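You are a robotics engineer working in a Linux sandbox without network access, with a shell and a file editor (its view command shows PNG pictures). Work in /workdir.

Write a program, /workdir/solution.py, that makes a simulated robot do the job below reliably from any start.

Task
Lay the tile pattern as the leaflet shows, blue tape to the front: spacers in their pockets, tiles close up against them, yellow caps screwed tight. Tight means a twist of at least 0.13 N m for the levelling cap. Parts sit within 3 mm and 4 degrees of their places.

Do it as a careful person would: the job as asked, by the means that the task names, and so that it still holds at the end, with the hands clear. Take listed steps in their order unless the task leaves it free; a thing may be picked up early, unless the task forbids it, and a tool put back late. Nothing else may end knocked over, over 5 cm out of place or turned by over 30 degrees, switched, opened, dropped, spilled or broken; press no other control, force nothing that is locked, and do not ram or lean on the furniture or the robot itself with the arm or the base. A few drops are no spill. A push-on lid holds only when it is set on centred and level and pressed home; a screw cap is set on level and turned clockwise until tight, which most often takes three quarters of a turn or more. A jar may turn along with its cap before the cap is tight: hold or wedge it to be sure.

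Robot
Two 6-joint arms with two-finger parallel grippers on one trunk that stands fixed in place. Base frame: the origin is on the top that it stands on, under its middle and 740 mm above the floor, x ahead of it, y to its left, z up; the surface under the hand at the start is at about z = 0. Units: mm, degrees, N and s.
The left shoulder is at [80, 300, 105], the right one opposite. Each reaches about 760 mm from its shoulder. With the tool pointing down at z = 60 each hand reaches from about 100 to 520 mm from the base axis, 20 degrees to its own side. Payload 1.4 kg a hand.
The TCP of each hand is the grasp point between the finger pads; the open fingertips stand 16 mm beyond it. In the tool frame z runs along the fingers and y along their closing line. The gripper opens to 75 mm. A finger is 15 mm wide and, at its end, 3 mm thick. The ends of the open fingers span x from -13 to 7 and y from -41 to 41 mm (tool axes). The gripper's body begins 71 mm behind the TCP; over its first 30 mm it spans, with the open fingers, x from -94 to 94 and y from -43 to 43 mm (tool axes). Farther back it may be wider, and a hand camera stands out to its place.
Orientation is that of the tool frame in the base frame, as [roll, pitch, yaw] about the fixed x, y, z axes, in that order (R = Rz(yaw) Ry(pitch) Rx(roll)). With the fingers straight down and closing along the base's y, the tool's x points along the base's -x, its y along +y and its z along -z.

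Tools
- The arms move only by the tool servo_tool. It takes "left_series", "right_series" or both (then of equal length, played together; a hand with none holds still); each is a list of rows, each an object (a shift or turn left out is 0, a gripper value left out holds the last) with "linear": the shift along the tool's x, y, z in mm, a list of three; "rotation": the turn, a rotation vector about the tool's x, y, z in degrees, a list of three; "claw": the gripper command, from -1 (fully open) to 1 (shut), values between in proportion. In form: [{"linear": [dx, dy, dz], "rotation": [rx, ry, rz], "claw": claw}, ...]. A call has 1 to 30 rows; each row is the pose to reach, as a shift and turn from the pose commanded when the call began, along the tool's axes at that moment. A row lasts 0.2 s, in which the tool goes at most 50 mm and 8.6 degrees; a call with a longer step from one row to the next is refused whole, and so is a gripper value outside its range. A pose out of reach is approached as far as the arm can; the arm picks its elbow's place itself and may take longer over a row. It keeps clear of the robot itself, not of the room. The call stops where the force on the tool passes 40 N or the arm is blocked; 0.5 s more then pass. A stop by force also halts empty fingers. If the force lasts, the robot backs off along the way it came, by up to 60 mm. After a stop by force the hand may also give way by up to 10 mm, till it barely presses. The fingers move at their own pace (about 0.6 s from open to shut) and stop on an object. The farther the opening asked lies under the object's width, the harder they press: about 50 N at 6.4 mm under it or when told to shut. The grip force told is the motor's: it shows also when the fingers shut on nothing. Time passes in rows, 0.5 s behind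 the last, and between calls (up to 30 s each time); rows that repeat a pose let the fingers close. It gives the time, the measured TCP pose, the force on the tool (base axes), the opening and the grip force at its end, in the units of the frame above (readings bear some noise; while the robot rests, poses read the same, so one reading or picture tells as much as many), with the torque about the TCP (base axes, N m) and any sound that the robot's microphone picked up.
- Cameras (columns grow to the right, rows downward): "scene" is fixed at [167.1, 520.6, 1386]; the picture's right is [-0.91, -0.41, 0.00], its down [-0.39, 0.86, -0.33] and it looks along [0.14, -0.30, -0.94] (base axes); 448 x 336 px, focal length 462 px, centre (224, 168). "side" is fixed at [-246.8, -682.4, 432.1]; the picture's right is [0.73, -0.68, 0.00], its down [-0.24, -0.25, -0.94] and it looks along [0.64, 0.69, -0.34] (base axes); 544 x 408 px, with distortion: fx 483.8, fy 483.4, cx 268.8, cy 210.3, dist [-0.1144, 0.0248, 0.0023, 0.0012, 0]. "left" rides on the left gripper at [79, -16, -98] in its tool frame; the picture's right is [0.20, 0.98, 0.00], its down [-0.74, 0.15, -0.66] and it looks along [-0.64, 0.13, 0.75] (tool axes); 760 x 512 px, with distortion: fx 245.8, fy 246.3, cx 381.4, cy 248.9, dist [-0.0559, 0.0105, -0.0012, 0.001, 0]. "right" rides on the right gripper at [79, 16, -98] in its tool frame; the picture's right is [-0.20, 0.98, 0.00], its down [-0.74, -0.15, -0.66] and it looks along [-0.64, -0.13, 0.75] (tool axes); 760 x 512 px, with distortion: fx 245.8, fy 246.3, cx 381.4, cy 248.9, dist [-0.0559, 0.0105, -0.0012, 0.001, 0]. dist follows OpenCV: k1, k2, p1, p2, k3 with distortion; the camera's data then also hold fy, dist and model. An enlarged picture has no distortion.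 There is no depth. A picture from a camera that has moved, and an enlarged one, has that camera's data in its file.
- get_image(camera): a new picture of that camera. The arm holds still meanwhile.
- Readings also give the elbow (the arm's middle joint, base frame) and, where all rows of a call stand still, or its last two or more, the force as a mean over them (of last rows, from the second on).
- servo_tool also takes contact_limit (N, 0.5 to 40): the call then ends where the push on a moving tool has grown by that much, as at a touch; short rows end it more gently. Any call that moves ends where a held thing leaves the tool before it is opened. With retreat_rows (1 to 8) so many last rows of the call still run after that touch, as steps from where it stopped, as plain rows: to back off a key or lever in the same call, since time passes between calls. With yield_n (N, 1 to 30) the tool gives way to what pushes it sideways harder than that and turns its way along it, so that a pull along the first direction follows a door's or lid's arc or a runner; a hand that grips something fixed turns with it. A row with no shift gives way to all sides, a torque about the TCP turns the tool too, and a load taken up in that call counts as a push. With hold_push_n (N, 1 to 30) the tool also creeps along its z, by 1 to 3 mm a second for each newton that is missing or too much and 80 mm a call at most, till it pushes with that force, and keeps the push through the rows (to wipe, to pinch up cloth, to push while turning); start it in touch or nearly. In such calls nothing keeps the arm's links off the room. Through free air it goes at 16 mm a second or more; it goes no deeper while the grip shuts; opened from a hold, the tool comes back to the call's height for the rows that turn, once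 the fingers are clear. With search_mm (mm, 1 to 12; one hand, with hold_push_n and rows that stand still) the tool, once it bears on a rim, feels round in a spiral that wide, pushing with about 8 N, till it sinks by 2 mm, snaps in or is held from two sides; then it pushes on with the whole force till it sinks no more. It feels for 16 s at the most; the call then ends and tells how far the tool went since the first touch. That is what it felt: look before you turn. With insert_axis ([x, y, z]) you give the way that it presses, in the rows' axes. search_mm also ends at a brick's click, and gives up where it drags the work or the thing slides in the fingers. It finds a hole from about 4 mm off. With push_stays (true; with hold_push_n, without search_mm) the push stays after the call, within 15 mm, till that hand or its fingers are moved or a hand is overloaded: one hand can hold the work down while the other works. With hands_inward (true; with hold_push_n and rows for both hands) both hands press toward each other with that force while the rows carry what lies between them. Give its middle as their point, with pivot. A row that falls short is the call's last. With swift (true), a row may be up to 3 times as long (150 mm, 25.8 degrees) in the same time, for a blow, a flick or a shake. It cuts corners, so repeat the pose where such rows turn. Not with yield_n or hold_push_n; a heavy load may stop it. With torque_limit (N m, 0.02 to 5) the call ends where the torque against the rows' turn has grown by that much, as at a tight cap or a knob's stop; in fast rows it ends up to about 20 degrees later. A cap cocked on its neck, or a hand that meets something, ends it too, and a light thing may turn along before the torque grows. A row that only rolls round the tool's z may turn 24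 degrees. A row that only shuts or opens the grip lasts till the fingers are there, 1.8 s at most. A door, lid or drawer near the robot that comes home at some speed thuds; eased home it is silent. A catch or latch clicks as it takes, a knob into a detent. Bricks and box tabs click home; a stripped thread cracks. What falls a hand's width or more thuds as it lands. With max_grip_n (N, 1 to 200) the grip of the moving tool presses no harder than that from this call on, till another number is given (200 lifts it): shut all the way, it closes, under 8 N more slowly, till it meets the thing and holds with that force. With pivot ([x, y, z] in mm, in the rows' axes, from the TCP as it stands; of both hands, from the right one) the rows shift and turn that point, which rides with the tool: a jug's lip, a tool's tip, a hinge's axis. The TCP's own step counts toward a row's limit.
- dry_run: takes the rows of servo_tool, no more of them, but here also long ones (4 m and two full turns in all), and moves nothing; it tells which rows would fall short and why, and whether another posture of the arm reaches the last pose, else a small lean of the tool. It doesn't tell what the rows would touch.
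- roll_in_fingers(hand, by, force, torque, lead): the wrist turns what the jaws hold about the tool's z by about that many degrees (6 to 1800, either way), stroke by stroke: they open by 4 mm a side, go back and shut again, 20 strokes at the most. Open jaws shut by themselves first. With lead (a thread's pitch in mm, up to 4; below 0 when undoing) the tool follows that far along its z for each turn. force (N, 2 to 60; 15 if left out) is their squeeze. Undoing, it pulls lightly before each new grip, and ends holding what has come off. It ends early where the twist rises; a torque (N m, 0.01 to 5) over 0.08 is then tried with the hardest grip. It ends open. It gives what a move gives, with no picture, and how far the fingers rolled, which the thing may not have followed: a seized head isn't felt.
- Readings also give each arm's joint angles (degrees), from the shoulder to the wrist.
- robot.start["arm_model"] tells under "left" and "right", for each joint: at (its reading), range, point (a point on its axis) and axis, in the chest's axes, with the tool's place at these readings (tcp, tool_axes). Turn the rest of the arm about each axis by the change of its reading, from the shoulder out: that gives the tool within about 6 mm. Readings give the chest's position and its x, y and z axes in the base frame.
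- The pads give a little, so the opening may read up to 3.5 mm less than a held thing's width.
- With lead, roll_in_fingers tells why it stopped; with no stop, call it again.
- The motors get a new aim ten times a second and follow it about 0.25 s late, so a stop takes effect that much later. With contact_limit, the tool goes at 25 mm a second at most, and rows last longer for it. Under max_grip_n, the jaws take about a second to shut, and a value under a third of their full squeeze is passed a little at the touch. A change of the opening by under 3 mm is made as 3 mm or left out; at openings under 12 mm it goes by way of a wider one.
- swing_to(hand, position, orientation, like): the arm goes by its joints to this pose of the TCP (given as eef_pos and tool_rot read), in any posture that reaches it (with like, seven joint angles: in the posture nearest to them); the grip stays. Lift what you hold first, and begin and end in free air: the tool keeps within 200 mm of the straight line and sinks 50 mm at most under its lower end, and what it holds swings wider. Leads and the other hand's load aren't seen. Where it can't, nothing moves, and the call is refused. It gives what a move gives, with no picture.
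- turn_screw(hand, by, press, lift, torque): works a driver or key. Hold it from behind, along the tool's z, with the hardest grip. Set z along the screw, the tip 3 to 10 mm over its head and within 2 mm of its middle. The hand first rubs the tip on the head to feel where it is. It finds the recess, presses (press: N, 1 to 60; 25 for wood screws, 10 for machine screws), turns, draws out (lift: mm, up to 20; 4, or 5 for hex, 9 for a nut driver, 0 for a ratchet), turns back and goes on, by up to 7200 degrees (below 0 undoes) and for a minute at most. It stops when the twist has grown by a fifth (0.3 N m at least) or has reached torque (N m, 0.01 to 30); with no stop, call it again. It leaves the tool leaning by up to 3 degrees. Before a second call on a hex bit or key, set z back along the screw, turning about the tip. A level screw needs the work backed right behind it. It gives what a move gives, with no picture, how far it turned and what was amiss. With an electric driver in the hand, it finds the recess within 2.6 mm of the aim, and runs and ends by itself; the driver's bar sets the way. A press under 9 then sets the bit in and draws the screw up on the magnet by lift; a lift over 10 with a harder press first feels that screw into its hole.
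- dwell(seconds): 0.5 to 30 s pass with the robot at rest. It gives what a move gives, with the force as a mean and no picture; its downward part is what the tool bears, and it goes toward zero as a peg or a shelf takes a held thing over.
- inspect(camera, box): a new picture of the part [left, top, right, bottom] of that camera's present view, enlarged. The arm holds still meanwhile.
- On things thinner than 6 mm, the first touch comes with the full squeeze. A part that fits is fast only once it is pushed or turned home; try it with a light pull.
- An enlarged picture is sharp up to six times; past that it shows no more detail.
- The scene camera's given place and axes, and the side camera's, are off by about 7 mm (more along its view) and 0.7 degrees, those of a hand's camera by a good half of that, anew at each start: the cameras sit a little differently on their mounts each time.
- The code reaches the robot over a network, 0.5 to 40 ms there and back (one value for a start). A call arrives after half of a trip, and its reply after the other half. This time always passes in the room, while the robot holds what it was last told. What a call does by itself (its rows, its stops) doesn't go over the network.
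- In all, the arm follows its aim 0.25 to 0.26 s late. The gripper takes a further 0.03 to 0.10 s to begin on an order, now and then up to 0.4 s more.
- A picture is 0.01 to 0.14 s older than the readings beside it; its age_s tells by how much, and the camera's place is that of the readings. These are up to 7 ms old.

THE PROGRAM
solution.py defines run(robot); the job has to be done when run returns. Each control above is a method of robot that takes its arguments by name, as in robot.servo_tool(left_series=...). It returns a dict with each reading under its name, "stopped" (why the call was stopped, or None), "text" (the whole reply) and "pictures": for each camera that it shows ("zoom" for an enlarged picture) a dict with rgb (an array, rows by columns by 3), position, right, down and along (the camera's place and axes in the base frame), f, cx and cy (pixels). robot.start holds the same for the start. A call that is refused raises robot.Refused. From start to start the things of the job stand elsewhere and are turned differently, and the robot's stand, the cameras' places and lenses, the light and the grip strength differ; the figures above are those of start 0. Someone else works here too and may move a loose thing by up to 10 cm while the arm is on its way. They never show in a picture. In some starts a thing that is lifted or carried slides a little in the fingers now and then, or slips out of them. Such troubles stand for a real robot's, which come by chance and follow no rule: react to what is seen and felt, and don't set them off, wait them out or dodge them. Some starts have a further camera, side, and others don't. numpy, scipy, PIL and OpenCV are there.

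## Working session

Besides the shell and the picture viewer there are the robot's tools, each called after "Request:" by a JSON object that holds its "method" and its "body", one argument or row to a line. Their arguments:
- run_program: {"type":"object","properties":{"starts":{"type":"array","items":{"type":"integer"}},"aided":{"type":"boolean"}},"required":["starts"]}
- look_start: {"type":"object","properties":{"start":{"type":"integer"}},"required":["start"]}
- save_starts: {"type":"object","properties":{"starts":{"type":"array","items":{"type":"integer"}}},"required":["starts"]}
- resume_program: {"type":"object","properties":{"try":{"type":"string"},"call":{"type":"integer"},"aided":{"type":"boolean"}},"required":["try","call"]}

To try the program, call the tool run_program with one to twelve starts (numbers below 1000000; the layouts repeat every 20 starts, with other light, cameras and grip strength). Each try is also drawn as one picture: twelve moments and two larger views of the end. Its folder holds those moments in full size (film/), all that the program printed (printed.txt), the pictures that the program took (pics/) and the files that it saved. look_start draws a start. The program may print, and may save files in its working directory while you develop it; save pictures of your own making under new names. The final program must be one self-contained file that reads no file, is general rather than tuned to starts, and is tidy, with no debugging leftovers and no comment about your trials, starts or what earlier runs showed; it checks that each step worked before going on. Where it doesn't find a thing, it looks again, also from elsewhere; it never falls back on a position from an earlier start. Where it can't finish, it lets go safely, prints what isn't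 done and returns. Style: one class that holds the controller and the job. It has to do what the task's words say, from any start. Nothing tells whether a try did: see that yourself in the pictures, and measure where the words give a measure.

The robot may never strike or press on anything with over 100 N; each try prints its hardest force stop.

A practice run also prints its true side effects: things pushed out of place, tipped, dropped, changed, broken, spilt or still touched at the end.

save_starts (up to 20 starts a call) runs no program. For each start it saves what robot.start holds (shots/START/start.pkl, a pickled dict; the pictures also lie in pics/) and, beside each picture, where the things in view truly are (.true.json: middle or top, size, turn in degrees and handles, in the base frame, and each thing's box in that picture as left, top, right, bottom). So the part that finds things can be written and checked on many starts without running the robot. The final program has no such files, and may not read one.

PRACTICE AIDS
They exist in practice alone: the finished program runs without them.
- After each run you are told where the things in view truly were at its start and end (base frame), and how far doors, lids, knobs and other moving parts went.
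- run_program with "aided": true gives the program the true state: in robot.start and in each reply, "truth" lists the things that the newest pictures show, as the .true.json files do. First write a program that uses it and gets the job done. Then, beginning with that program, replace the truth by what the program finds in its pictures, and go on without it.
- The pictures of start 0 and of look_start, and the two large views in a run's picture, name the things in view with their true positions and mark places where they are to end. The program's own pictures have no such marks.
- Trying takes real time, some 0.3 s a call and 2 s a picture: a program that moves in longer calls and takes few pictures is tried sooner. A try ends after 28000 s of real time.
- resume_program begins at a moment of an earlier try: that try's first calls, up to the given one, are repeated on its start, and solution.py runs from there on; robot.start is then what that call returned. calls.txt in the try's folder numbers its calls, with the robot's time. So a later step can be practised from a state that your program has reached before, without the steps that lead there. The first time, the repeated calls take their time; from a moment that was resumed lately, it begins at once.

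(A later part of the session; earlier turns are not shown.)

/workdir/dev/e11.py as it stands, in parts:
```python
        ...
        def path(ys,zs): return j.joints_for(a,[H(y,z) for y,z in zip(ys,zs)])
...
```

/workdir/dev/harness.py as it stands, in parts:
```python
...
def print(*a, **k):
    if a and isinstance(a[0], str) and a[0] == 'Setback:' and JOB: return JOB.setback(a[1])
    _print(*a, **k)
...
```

View /workdir/tmp/a.png

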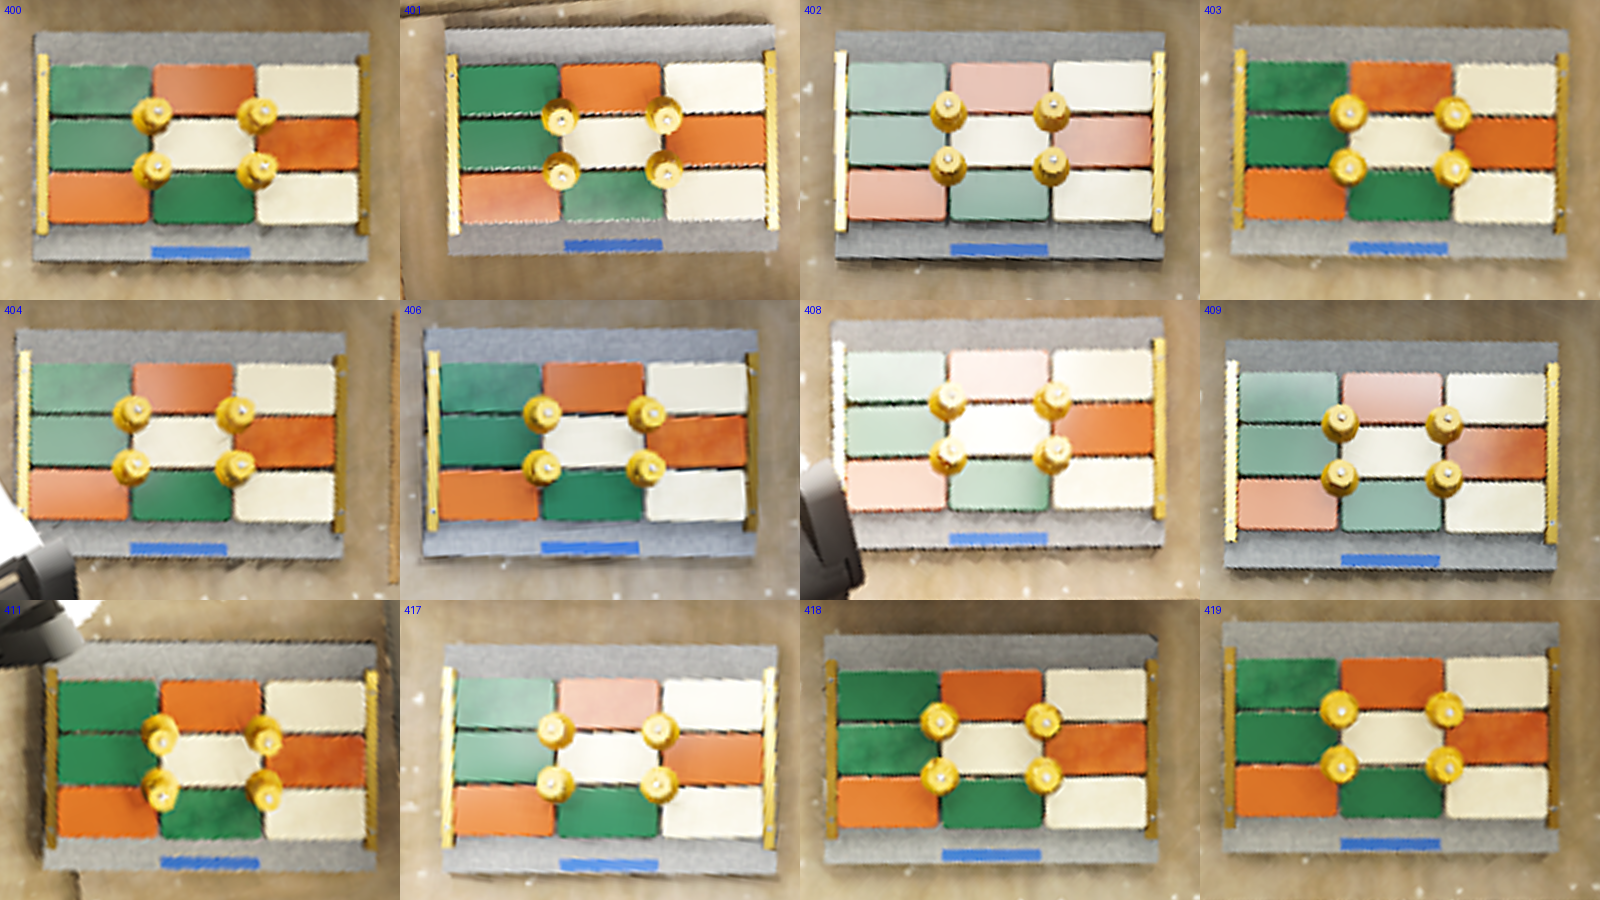

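```bash
cd /workdir && cat > dev/offs.py <<'E'
import sys, numpy as np
# stdin lines: start | board x y yaw | tiles x y yaw; ... | spacers x y yaw; ...
for line in sys.stdin:
    s,b,t,p=line.split('|'); x,y,yaw=map(float,b.split()); c,n=np.cos(np.radians(yaw)),np.sin(np.radians(yaw)); out=[]
    for txt,homes,per in ((t,[(u,v) for u in(-104,0,104) for v in(-54,0,54)],180),(p,[(u,v) for u in(-52,52) for v in(-27,27)],90)):
        a=np.array([list(map(float,q.split())) for q in txt.split(';')]); l=(a[:,:2]-[x,y])@np.array([[c,-n],[n,c]])
        d=np.linalg.norm(l[:,None]-np.array(homes),axis=2); assert len(set(d.argmin(1)))==len(homes)
        out+=['%.1f mm %.0f deg'%(d.min(1).max(),np.abs((a[:,2]-yaw+per/2)%per-per/2).max())]
    print(s,'tiles',out[0],' spacers',out[1])
E
python3 dev/offs.py <<'E'
400|370 40 -90|370 -64 91;425 144 90;316 -64 91;370 144 90;424 -64 90;425 39 90;316 40 90;316 144 90;370 39 90|397 -12 0;343 -12 179;343 92 179;397 92 -92
401|344 -53 85|390 -161 -94;399 -58 -94;299 55 -95;282 -152 -94;344 -54 -94;290 -49 -94;336 -157 -95;353 51 -95;407 46 -94|322 1 84;376 -4 -5;367 -107 -5;313 -103 -5
402|370 40 -90|370 -64 91;425 144 90;316 -64 90;371 144 90;426 -64 90;316 145 90;316 40 90;425 40 90;371 40 90|343 -12 178;397 -12 -1;398 92 0;344 92 0
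403|357 119 -89|412 120 90;410 224 91;303 14 -89;355 224 91;411 15 -89;357 15 91;302 119 -89;301 223 91;356 120 91|384 68 -1;383 172 89;330 67 1;329 171 -91
404|320 90 -90|321 -14 91;374 194 91;266 -14 -90;320 194 90;375 -15 90;375 90 91;266 90 -90;266 194 90;320 90 91|347 38 -92;347 142 -92;293 38 179;293 142 89
406|370 40 -90|370 -64 91;425 144 90;316 -64 90;371 144 90;424 -64 91;425 39 -90;316 40 90;316 144 90;370 39 90|343 -12 178;397 -12 89;343 92 88;397 92 -1
408|320 90 -90|375 90 90;375 194 90;265 -14 90;320 194 91;374 -15 90;320 -14 91;264 90 -91;266 194 90;320 89 90|293 38 -91;347 142 -90;347 37 180;293 142 -92
409|320 -60 -90|320 -164 90;375 44 -89;266 -164 90;321 44 90;375 -164 90;267 44 90;266 -60 91;375 -60 90;320 -60 90|293 -112 179;347 -112 178;293 -8 179;348 -8 179
411|296 46 -6|400 34 174;290 -8 175;394 -19 175;198 110 175;296 46 175;187 3 174;192 57 174;301 100 174;406 90 175|351 67 -8;346 13 -6;242 24 173;247 78 -97
417|320 -60 -90|375 -60 90;375 44 -90;266 -164 91;321 44 90;374 -165 90;320 -164 90;266 -60 -89;267 44 90;321 -59 90|347 -112 178;293 -112 178;294 -8 179;347 -8 178
418|370 40 -90|370 -64 91;370 144 90;316 -64 90;425 144 90;424 -65 90;317 144 90;316 40 90;424 40 90;370 39 90|397 -12 179;343 -12 -90;343 92 -2;397 92 -91
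419|320 40 -90|320 -64 91;375 144 90;265 -64 -90;321 145 90;375 -64 91;374 40 90;265 40 90;267 145 90;320 39 90|347 -12 180;293 -12 179;293 92 178;348 92 -1
E
ls runs/030_start402/pics | sed -n '1,400p' | grep png | tr '\n' ' ' | cut -c1-400; cat runs/030_start402/pics/$(ls runs/030_start402/pics | grep zoom.json | sed -n 20p); cat dev/mont.py
```

```text
400 tiles 1.4 mm 1 deg  spacers 0.0 mm 2 deg
401 tiles 1.3 mm 1 deg  spacers 0.7 mm 1 deg
402 tiles 2.0 mm 1 deg  spacers 1.0 mm 2 deg
403 tiles 2.0 mm 1 deg  spacers 1.0 mm 2 deg
404 tiles 1.4 mm 1 deg  spacers 0.0 mm 2 deg
406 tiles 1.4 mm 1 deg  spacers 0.0 mm 2 deg
408 tiles 2.0 mm 1 deg  spacers 1.0 mm 2 deg
409 tiles 1.0 mm 1 deg  spacers 1.0 mm 2 deg
411 tiles 1.5 mm 1 deg  spacers 1.3 mm 2 deg
417 tiles 1.4 mm 1 deg  spacers 1.0 mm 2 deg
418 tiles 1.0 mm 1 deg  spacers 0.0 mm 2 deg
419 tiles 1.4 mm 1 deg  spacers 1.0 mm 2 deg
000_left.png 000_right.png 000_scene.png 000_side.png 003_scene.png 005_left.png 008_left.png 010_zoom.png 011_left.png 014_left.png 016_left.png 019_left.png 021_left.png 024_left.png 026_left.png 029_left.png 031_left.png 034_left.png 036_left.png 040_right.png 043_right.png 045_zoom.png 046_right.png 050_right.png 052_right.png 055_right.png 057_right.png 060_right.png 062_right.png 065_right.p
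{"position": [500.4, 210.2, 156.8], "right": [-0.9785, -0.1944, 0.0693], "down": [-0.1028, 0.7501, 0.6533], "along": [-0.179, 0.6321, -0.7539], "f": 515.8, "cx": 344.4, "cy": 452.2, "age_s": 0.05}import sys,cv2,numpy as np
def mont(ims,cols,out='tmp/a.png',w=None):
    ims=[cv2.imread(i) if isinstance(i,str) else i for i in ims]
    ims=[cv2.cvtColor(i,cv2.COLOR_GRAY2BGR) if i.ndim==2 else i for i in ims]
    W=w or max(i.shape[1] for i in ims)
    ims=[cv2.resize(i,(W,int(round(i.shape[0]*W/i.shape[1]))),interpolation=cv2.INTER_AREA if i.shape[1]>W else cv2.INTER_CUBIC) for i in ims]
    H=max(i.shape[0] for i in ims)
    ims=[cv2.copyMakeBorder(i,0,H-i.shape[0],0,0,cv2.BORDER_CONSTANT) for i in ims]
    while len(ims)%cols: ims.append(np.zeros_like(ims[0]))
    cv2.imwrite(out,np.vstack([np.hstack(ims[r:r+cols]) for r in range(0,len(ims),cols)]))
if __name__=='__main__':
    mont(sys.argv[3:],int(sys.argv[1]),w=int(sys.argv[2]) or None)
```

```bash
cd /workdir && python3 - <<'E'
import re
for s in (402,406,419,400):
    rows=[l.split() for l in open(f'runs/030_start{s}/calls.txt')]
    t=''.join({'servo_tool':'.','get_image':'G','inspect':'z'}[r[3]] for r in rows)
    print(s)
    for i in range(0,len(t),150): print('  %4d'%i,t[i:i+150])
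E
```

```text
402
     0 ..G.G.G.zG.G.G.G.G.G.G.G.G.G.G..G.G.zG.G.G.G.G.G.G.G.G.G.G.G.z...Gz....Gz.z...Gz.....Gz..z.....Gz.......Gz.z...Gz......z....Gz........Gz......Gz......
   150 Gz...Gz..z....Gz......Gz..z....Gz......Gz..z....Gz......Gz..z....Gz.....Gz..Gz.......Gz....Gz....Gz....Gz..z......Gz.....Gz..Gz.....Gz......Gz..Gz..Gz
   300 ..Gz..z....Gz....Gz.....Gz.....Gz....Gz..z....Gz....Gz....Gz....Gz..z.....Gz.....Gz.....Gz....Gz....Gz..z....Gz....Gz....Gz.z.....Gz.....Gz..z......Gz
   450 ........Gz.Gz.....z.....z....z....z.....z.....z....z....z................Gz..z...Gz........Gz..Gz........z......z......z.....z....z....z........z....z
   600 ..............Gz..z....Gz.....Gz.Gz.....z....z....z....z....z....z....z....z....z....z....z....z...........Gz..z...Gz.....Gz..Gz......z.....z....z....
   750 z....z.....z....z.....z....................................Gz...
406
     0 ..G.G.G.zG.G.G.G.G.G.G.G.G.G.G.G..G.G.zG.G.G.G.G.G.G.G.G.G.G.G..G.G..z...Gz....Gz.z...Gz....Gz.z....Gz....Gz.z...Gz......Gz..z.....Gz.....Gz..z....Gz.
   150 ......Gz..z.....Gz......Gz..z....Gz....Gz....Gz....Gz..z....Gz....Gz....Gz....Gz..z....Gz.z...Gz....Gz.....Gz....Gz..z....Gz....Gz....Gz..z....Gz....G
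   300 z....Gz.....Gz..z....Gz....Gz.....Gz.z...Gz......Gz..Gz.....z....z....z.....z....z.....z.....z....z..................Gz..z...Gz.....Gz..Gz......z....z
   450 ....z....z....z....z....z....z...........Gz..z...Gz......Gz..Gz.....z.....z.....z....z.....z.....z.....z......z..........................Gz..z...Gz...
   600 ....Gz..Gz.....z.....z....z....z.....z......z....z....z................Gz...
419
     0 ..G.G.G.zG.G.G.G.G.G.G.G.G.G.G.G..G.G.zG.G.G.G.G.G.G.G.G.G.G.G..G..z...Gz.....Gz...Gz.z...Gz....Gz.z.....Gz.......Gz.z...Gz.....Gz..z....Gz.......Gz..
   150 .Gz..z....Gz......Gz..z....Gz.........Gz..z....Gz....Gz......Gz......Gz..z....Gz....Gz....Gz....Gz..z....Gz....Gz......Gz..z....Gz......Gz......Gz....
   300 .Gz....Gz..z....Gz.z...Gz......Gz.....Gz....Gz..z....Gz......Gz......Gz.z...Gz......Gz..Gz.....z....z....z....z.....z....z....z....z...............Gz.
   450 .z...Gz........Gz..Gz.....z.....z.....z.......z......z....z.....z.....z....................Gz.z.....Gz.......Gz..Gz.....z....z....z....z....z....z....
   600 z....z.......................Gz..z...Gz.......Gz..Gz.....z....z....z....z....z....z....z....z.............Gz...
400
     0 ..G.G.G.zG.G.G.G.G.G.G.G.G.G.G.G..G.G.zG.G.G.G.G.G.G.G.G.G.G.G.z...Gz....Gz.z...Gz....Gz.z....Gz.....Gz...Gz.z....Gz......Gz..z....Gz.......Gz..z.....
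   150 Gz.....Gz..z....Gz......Gz..z....Gz....Gz....Gz.....Gz..z....Gz.....Gz.....Gz....Gz....Gz..z....Gz......Gz....Gz.....Gz..z....Gz....Gz.....Gz....Gz..z
   300 ....Gz.....Gz....Gz....Gz..z....Gz.....Gz....Gz.z...Gz.....Gz..Gz.....z....z....z....z....z.....z....z....z................Gz.z...Gz......Gz..Gz......
   450 z.....z......z....z....z....z....z....z....z....................Gz..z...Gz.....Gz..Gz.....z....z....z....z....z....z....z....z............Gz..z.....Gz
   600 ........Gz..Gz.....z.....z....z....z....z....z....z......z...........Gz...
```

```bash
cd /workdir && pick(){ for f in runs/030_start$1/pics/*.png; do n=$(basename $f | cut -d_ -f1); n=$((10#$n)); [ $n -ge $2 ] && [ $n -le $3 ] && echo $f; done; }; A=$(pick 402 104 134); echo $A | sed 's#runs/030_start402/pics/##g'; python3 dev/mont.py 4 400 $A; cp tmp/a.png tmp/b.png; B="$(pick 406 232 248) $(pick 419 308 324)"; echo $B | sed 's#runs/030_start##g;s#/pics/#:#g'; python3 dev/mont.py 4 400 $B; sed -n 108,126p runs/030_start402/calls.txt | tr '\n' ';'
```

```text
105_right.png 106_zoom.png 111_zoom.png 118_right.png 119_zoom.png 128_right.png 129_zoom.png 131_zoom.png
406:234_left.png 406:235_zoom.png 406:239_zoom.png 406:244_right.png 406:245_zoom.png 419:308_left.png 419:309_zoom.png 419:313_zoom.png 419:318_left.png 419:319_zoom.png
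108 210.3 s inspect;109 213.1 s servo_tool;110 214.0 s servo_tool;111 219.6 s servo_tool;112 219.6 s get_image;113 219.6 s inspect;114 227.3 s servo_tool;115 232.2 s servo_tool;116 233.5 s servo_tool;117 234.5 s servo_tool;118 236.0 s servo_tool;119 240.6 s servo_tool;120 240.6 s inspect;121 243.3 s servo_tool;122 244.9 s servo_tool;123 245.8 s servo_tool;124 252.3 s servo_tool;125 252.3 s get_image;126 252.4 s inspect;
```

View /workdir/tmp/b.png

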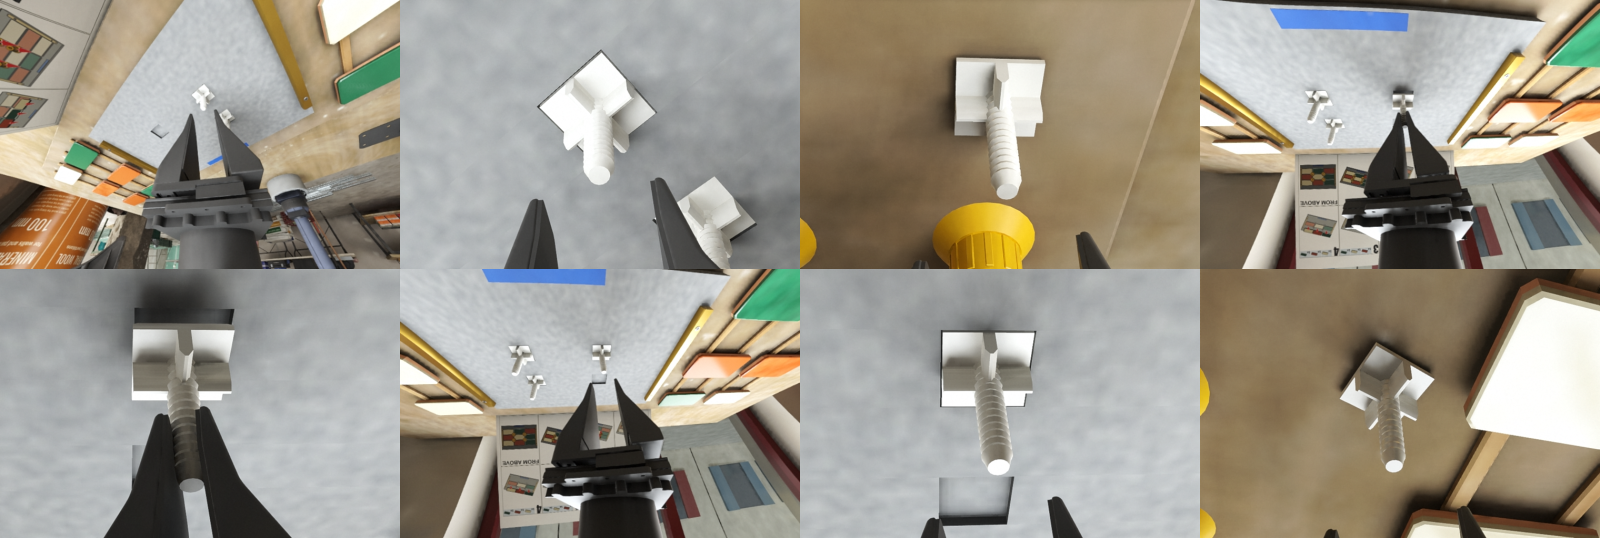

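View /workdir/tmp/a.png

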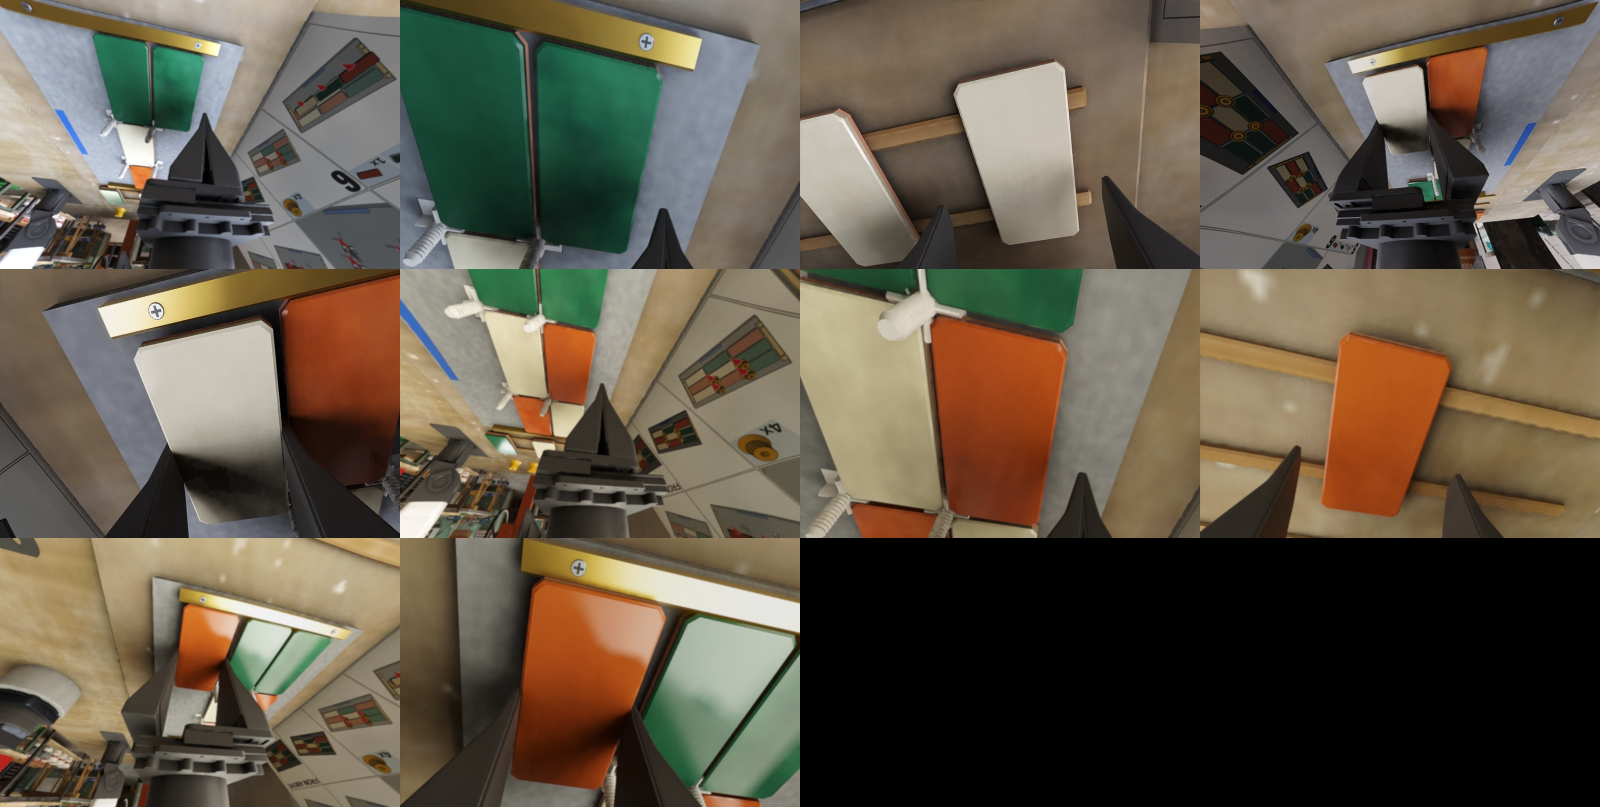

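```bash
cd /workdir && cat > dev/seq.py <<'E'
import sys, json, glob, os, numpy as np
# python3 dev/seq.py RUN [from to] : pictures in order with the point of the z=24 plane that their middle shows
d='runs/'+sys.argv[1]; a,b=(int(sys.argv[2]),int(sys.argv[3])) if len(sys.argv)>2 else (0,9999)
rows=[l.split() for l in open(d+'/calls.txt')]; calls=[r for r in rows if r[3]!='servo_tool']
files=[f for f in sorted(glob.glob(d+'/pics/*.png'),key=lambda f:int(os.path.basename(f).split('_')[0])) if not os.path.basename(f).startswith('000')]
out=[]; last=0
for f,r in zip(files,calls):
    n=int(r[0]); gap=n-last-1; last=n
    if not a<=n<=b: continue
    c=json.load(open(f[:-3]+'json')); name=os.path.basename(f)[:-4]
    if 'zoom' in name:
        from PIL import Image; w,h=Image.open(f).size
        ray=np.array(c['along'])+np.array(c['right'])*(w/2-c['cx'])/c['f']+np.array(c['down'])*(h/2-c['cy'])/c['f']; p=np.array(c['position']); q=p+ray*(24-p[2])/ray[2]
        out.append('%s%s(%d,%d)'%('.'*gap,name.replace('_zoom','z'),q[0],q[1]))
    else: out.append('%s%s'%('.'*gap,name.replace('_left','L').replace('_right','R')))
print(len(files),len(calls)); print(' '.join(out))
E
python3 dev/seq.py 030_start406 60 380; python3 dev/seq.py 030_start419 60 380; python3 dev/seq.py 030_start402 60 500
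```

```text
189 189
.074R .077R ..081L .083L ..087z(251,-299) ...092R 093z(353,-14) ....098R 099z(351,-8) .102z(335,-288) ...106R 108z(407,-13) ....113R 114z(405,-9) .117z(396,-288) ....123R 124z(350,85) ....129R 130z(349,94) .133z(496,-314) ...137R 138z(429,118) ......146R 147z(417,110) ..151z(470,280) .....158L 159z(382,141) .....165L 166z(374,154) ..170z(366,400) ....175L 176z(382,-69) .......185L 186z(372,-54) ..190z(473,408) .....196L 197z(379,34) ......205L 206z(372,49) ..210z(262,270) ....215L 216z(435,153) ....222L 223z(434,156) ....228L 229z(423,153) ....234L 235z(422,153) ..239z(466,-188) ....244R 245z(434,-65) ....251R 252z(436,-69) ....257R 258z(423,-72) ....263R 264z(423,-73) ..268z(260,413) ....273L 274z(260,410) .277z(272,452) ...281L 282z(434,45) ....287L 288z(434,52) .....295L 296z(419,48) ....301L 302z(419,50) ..305z(367,272) ....311L 312z(314,149) ....317L 318z(314,153) ....323L 324z(316,157) ..328z(361,-188) ....333R 334z(314,-61) ....339R 340z(317,-65) ....345R 346z(319,-64) .....353R 354z(320,-66) ..357z(255,-187) ....362R 363z(313,43) ....369R 370z(316,38) .....376R 377z(318,40) .379z(323,-371) ...383R 384z(362,-21) ......392R 393z(354,-10) ..396R 397z(325,12) .....403z(325,14) ....409z(324,13) ....414z(326,12) .....420z(326,11)
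194 194
.074R .077R ..081L ..085z(278,-309) ...090R 091z(290,-28) .....097R 098z(297,-28) ...103R 104z(290,-22) .107z(197,-310) ...112R 113z(346,-28) ....118R 119z(343,-23) .122z(358,-309) .....129R 130z(295,71) .......139R 140z(290,79) .142z(430,-309) ...147R 148z(367,88) .....154R 155z(357,82) ..159z(419,272) ....165L 166z(332,148) .......175L 176z(328,156) ...180L 181z(326,161) ..185z(316,397) ....190L 191z(336,-61) ......199L 200z(326,-46) ..204z(421,403) ....209L 210z(335,44) .........221L 222z(328,56) ..226z(210,269) ....231L 232z(387,156) ....238L 239z(385,160) ......246L 247z(374,159) ......255L 256z(373,159) ..259z(405,-185) ....265R 266z(391,-80) ....271R 272z(391,-85) ....277R 278z(378,-87) ....284R 285z(378,-85) ..288z(212,401) ....294L 295z(390,50) ....300L 301z(387,57) ......308L 309z(373,56) ..313z(316,270) ....318L 319z(269,158) ......326L 327z(266,159) ......335L 336z(269,165) .....342L 343z(271,163) ....348L 349z(272,164) ..353z(301,-185) ....358R 359z(302,-213) .361z(331,-245) ...366R 367z(275,-81) ......374R 375z(273,-85) .....381R 382z(277,-84) ....387R 388z(277,-86) ..392z(195,-186) ....397R 398z(274,21) ......405R 406z(276,17) ......414R 415z(279,16) .417z(251,-379) ...421R 422z(295,-36)
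221 221
.075R .077z(243,-309) ...083R 084z(351,-31) ....089R 090z(348,-29) .093z(324,-310) ...098R 099z(384,-14) .....105R 106z(392,-21) ..111z(483,-312) .....118R 119z(370,87) .......128R 129z(361,81) .131z(382,-291) ...136R 137z(413,99) ......145z(386,-289) ....151R 152z(410,93) ........162R 163z(421,96) ......171R 172z(405,87) ......180R 181z(400,82) ...185R 186z(409,87) ..190z(472,254) ....196L 197z(360,155) ......204L 205z(372,177) ..209z(369,370) ....214L 215z(375,-33) ......223L 224z(375,-17) ..227z(470,379) ....233L 234z(377,63) ......242L 243z(374,78) ..246z(261,253) ....252L 253z(433,170) .....259L 260z(429,174) ..264L 265z(424,123) .......273L 274z(422,122) ....279L 280z(420,121) ....286L 287z(420,122) ....292L 293z(420,122) ..296z(483,-238) ......304R 305z(416,-54) .....311R 312z(420,-54) ..316R 317z(427,-89) .....323R 324z(425,-89) ......331R 332z(425,-89) ..336R 337z(416,-56) ..340R 341z(425,-86) ..344R 345z(416,-56) ..349z(366,249) ....354L 355z(432,74) ....360L 361z(434,80) .....368L 369z(413,76) .....375L 376z(415,76) ....381L 382z(414,77) ..385z(267,376) ....391L 392z(315,173) ....397L 398z(313,178) ....403L 404z(316,179) ....409L 410z(318,180) ..414z(355,-191) .....420R 421z(326,-85) .....427R 428z(324,-89) .....435R 436z(327,-87) ....441R 442z(327,-87) ....447R 448z(328,-88) ..451z(250,-193) ....457R 458z(327,22) ....463R 464z(328,13) ....469R 470z(330,17) .472z(485,-377) .....478R 479z(328,-81) .....486R 487z(322,-81) ..490z(323,-60) ......497L 498z(403,112) ........507L 508z(403,98) .511L 512z(401,97) .....518z(405,100) .....524z(404,98) ....529z(404,97) ....535z(404,97) .....541z(403,95) .....547z(404,95)
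```

```bash
cd /workdir && p(){ for n in "${@:2}"; do ls runs/030_start$1/pics/${n}_*.png; done; }; python3 dev/mont.py 4 400 $(p 406 268 273 274 277) $(p 419 353 358 359 361) $(p 402 131 136 137 145 151 152 162 163); sed -n 124,136p runs/030_start402/calls.txt | tr '\n' ';'
```

```text
124 252.3 s servo_tool;125 252.3 s get_image;126 252.4 s inspect;127 256.7 s servo_tool;128 258.2 s servo_tool;129 259.8 s servo_tool;130 261.3 s servo_tool;131 263.2 s servo_tool;132 264.2 s servo_tool;133 265.8 s servo_tool;134 266.7 s servo_tool;135 266.7 s get_image;136 266.7 s inspect;
```

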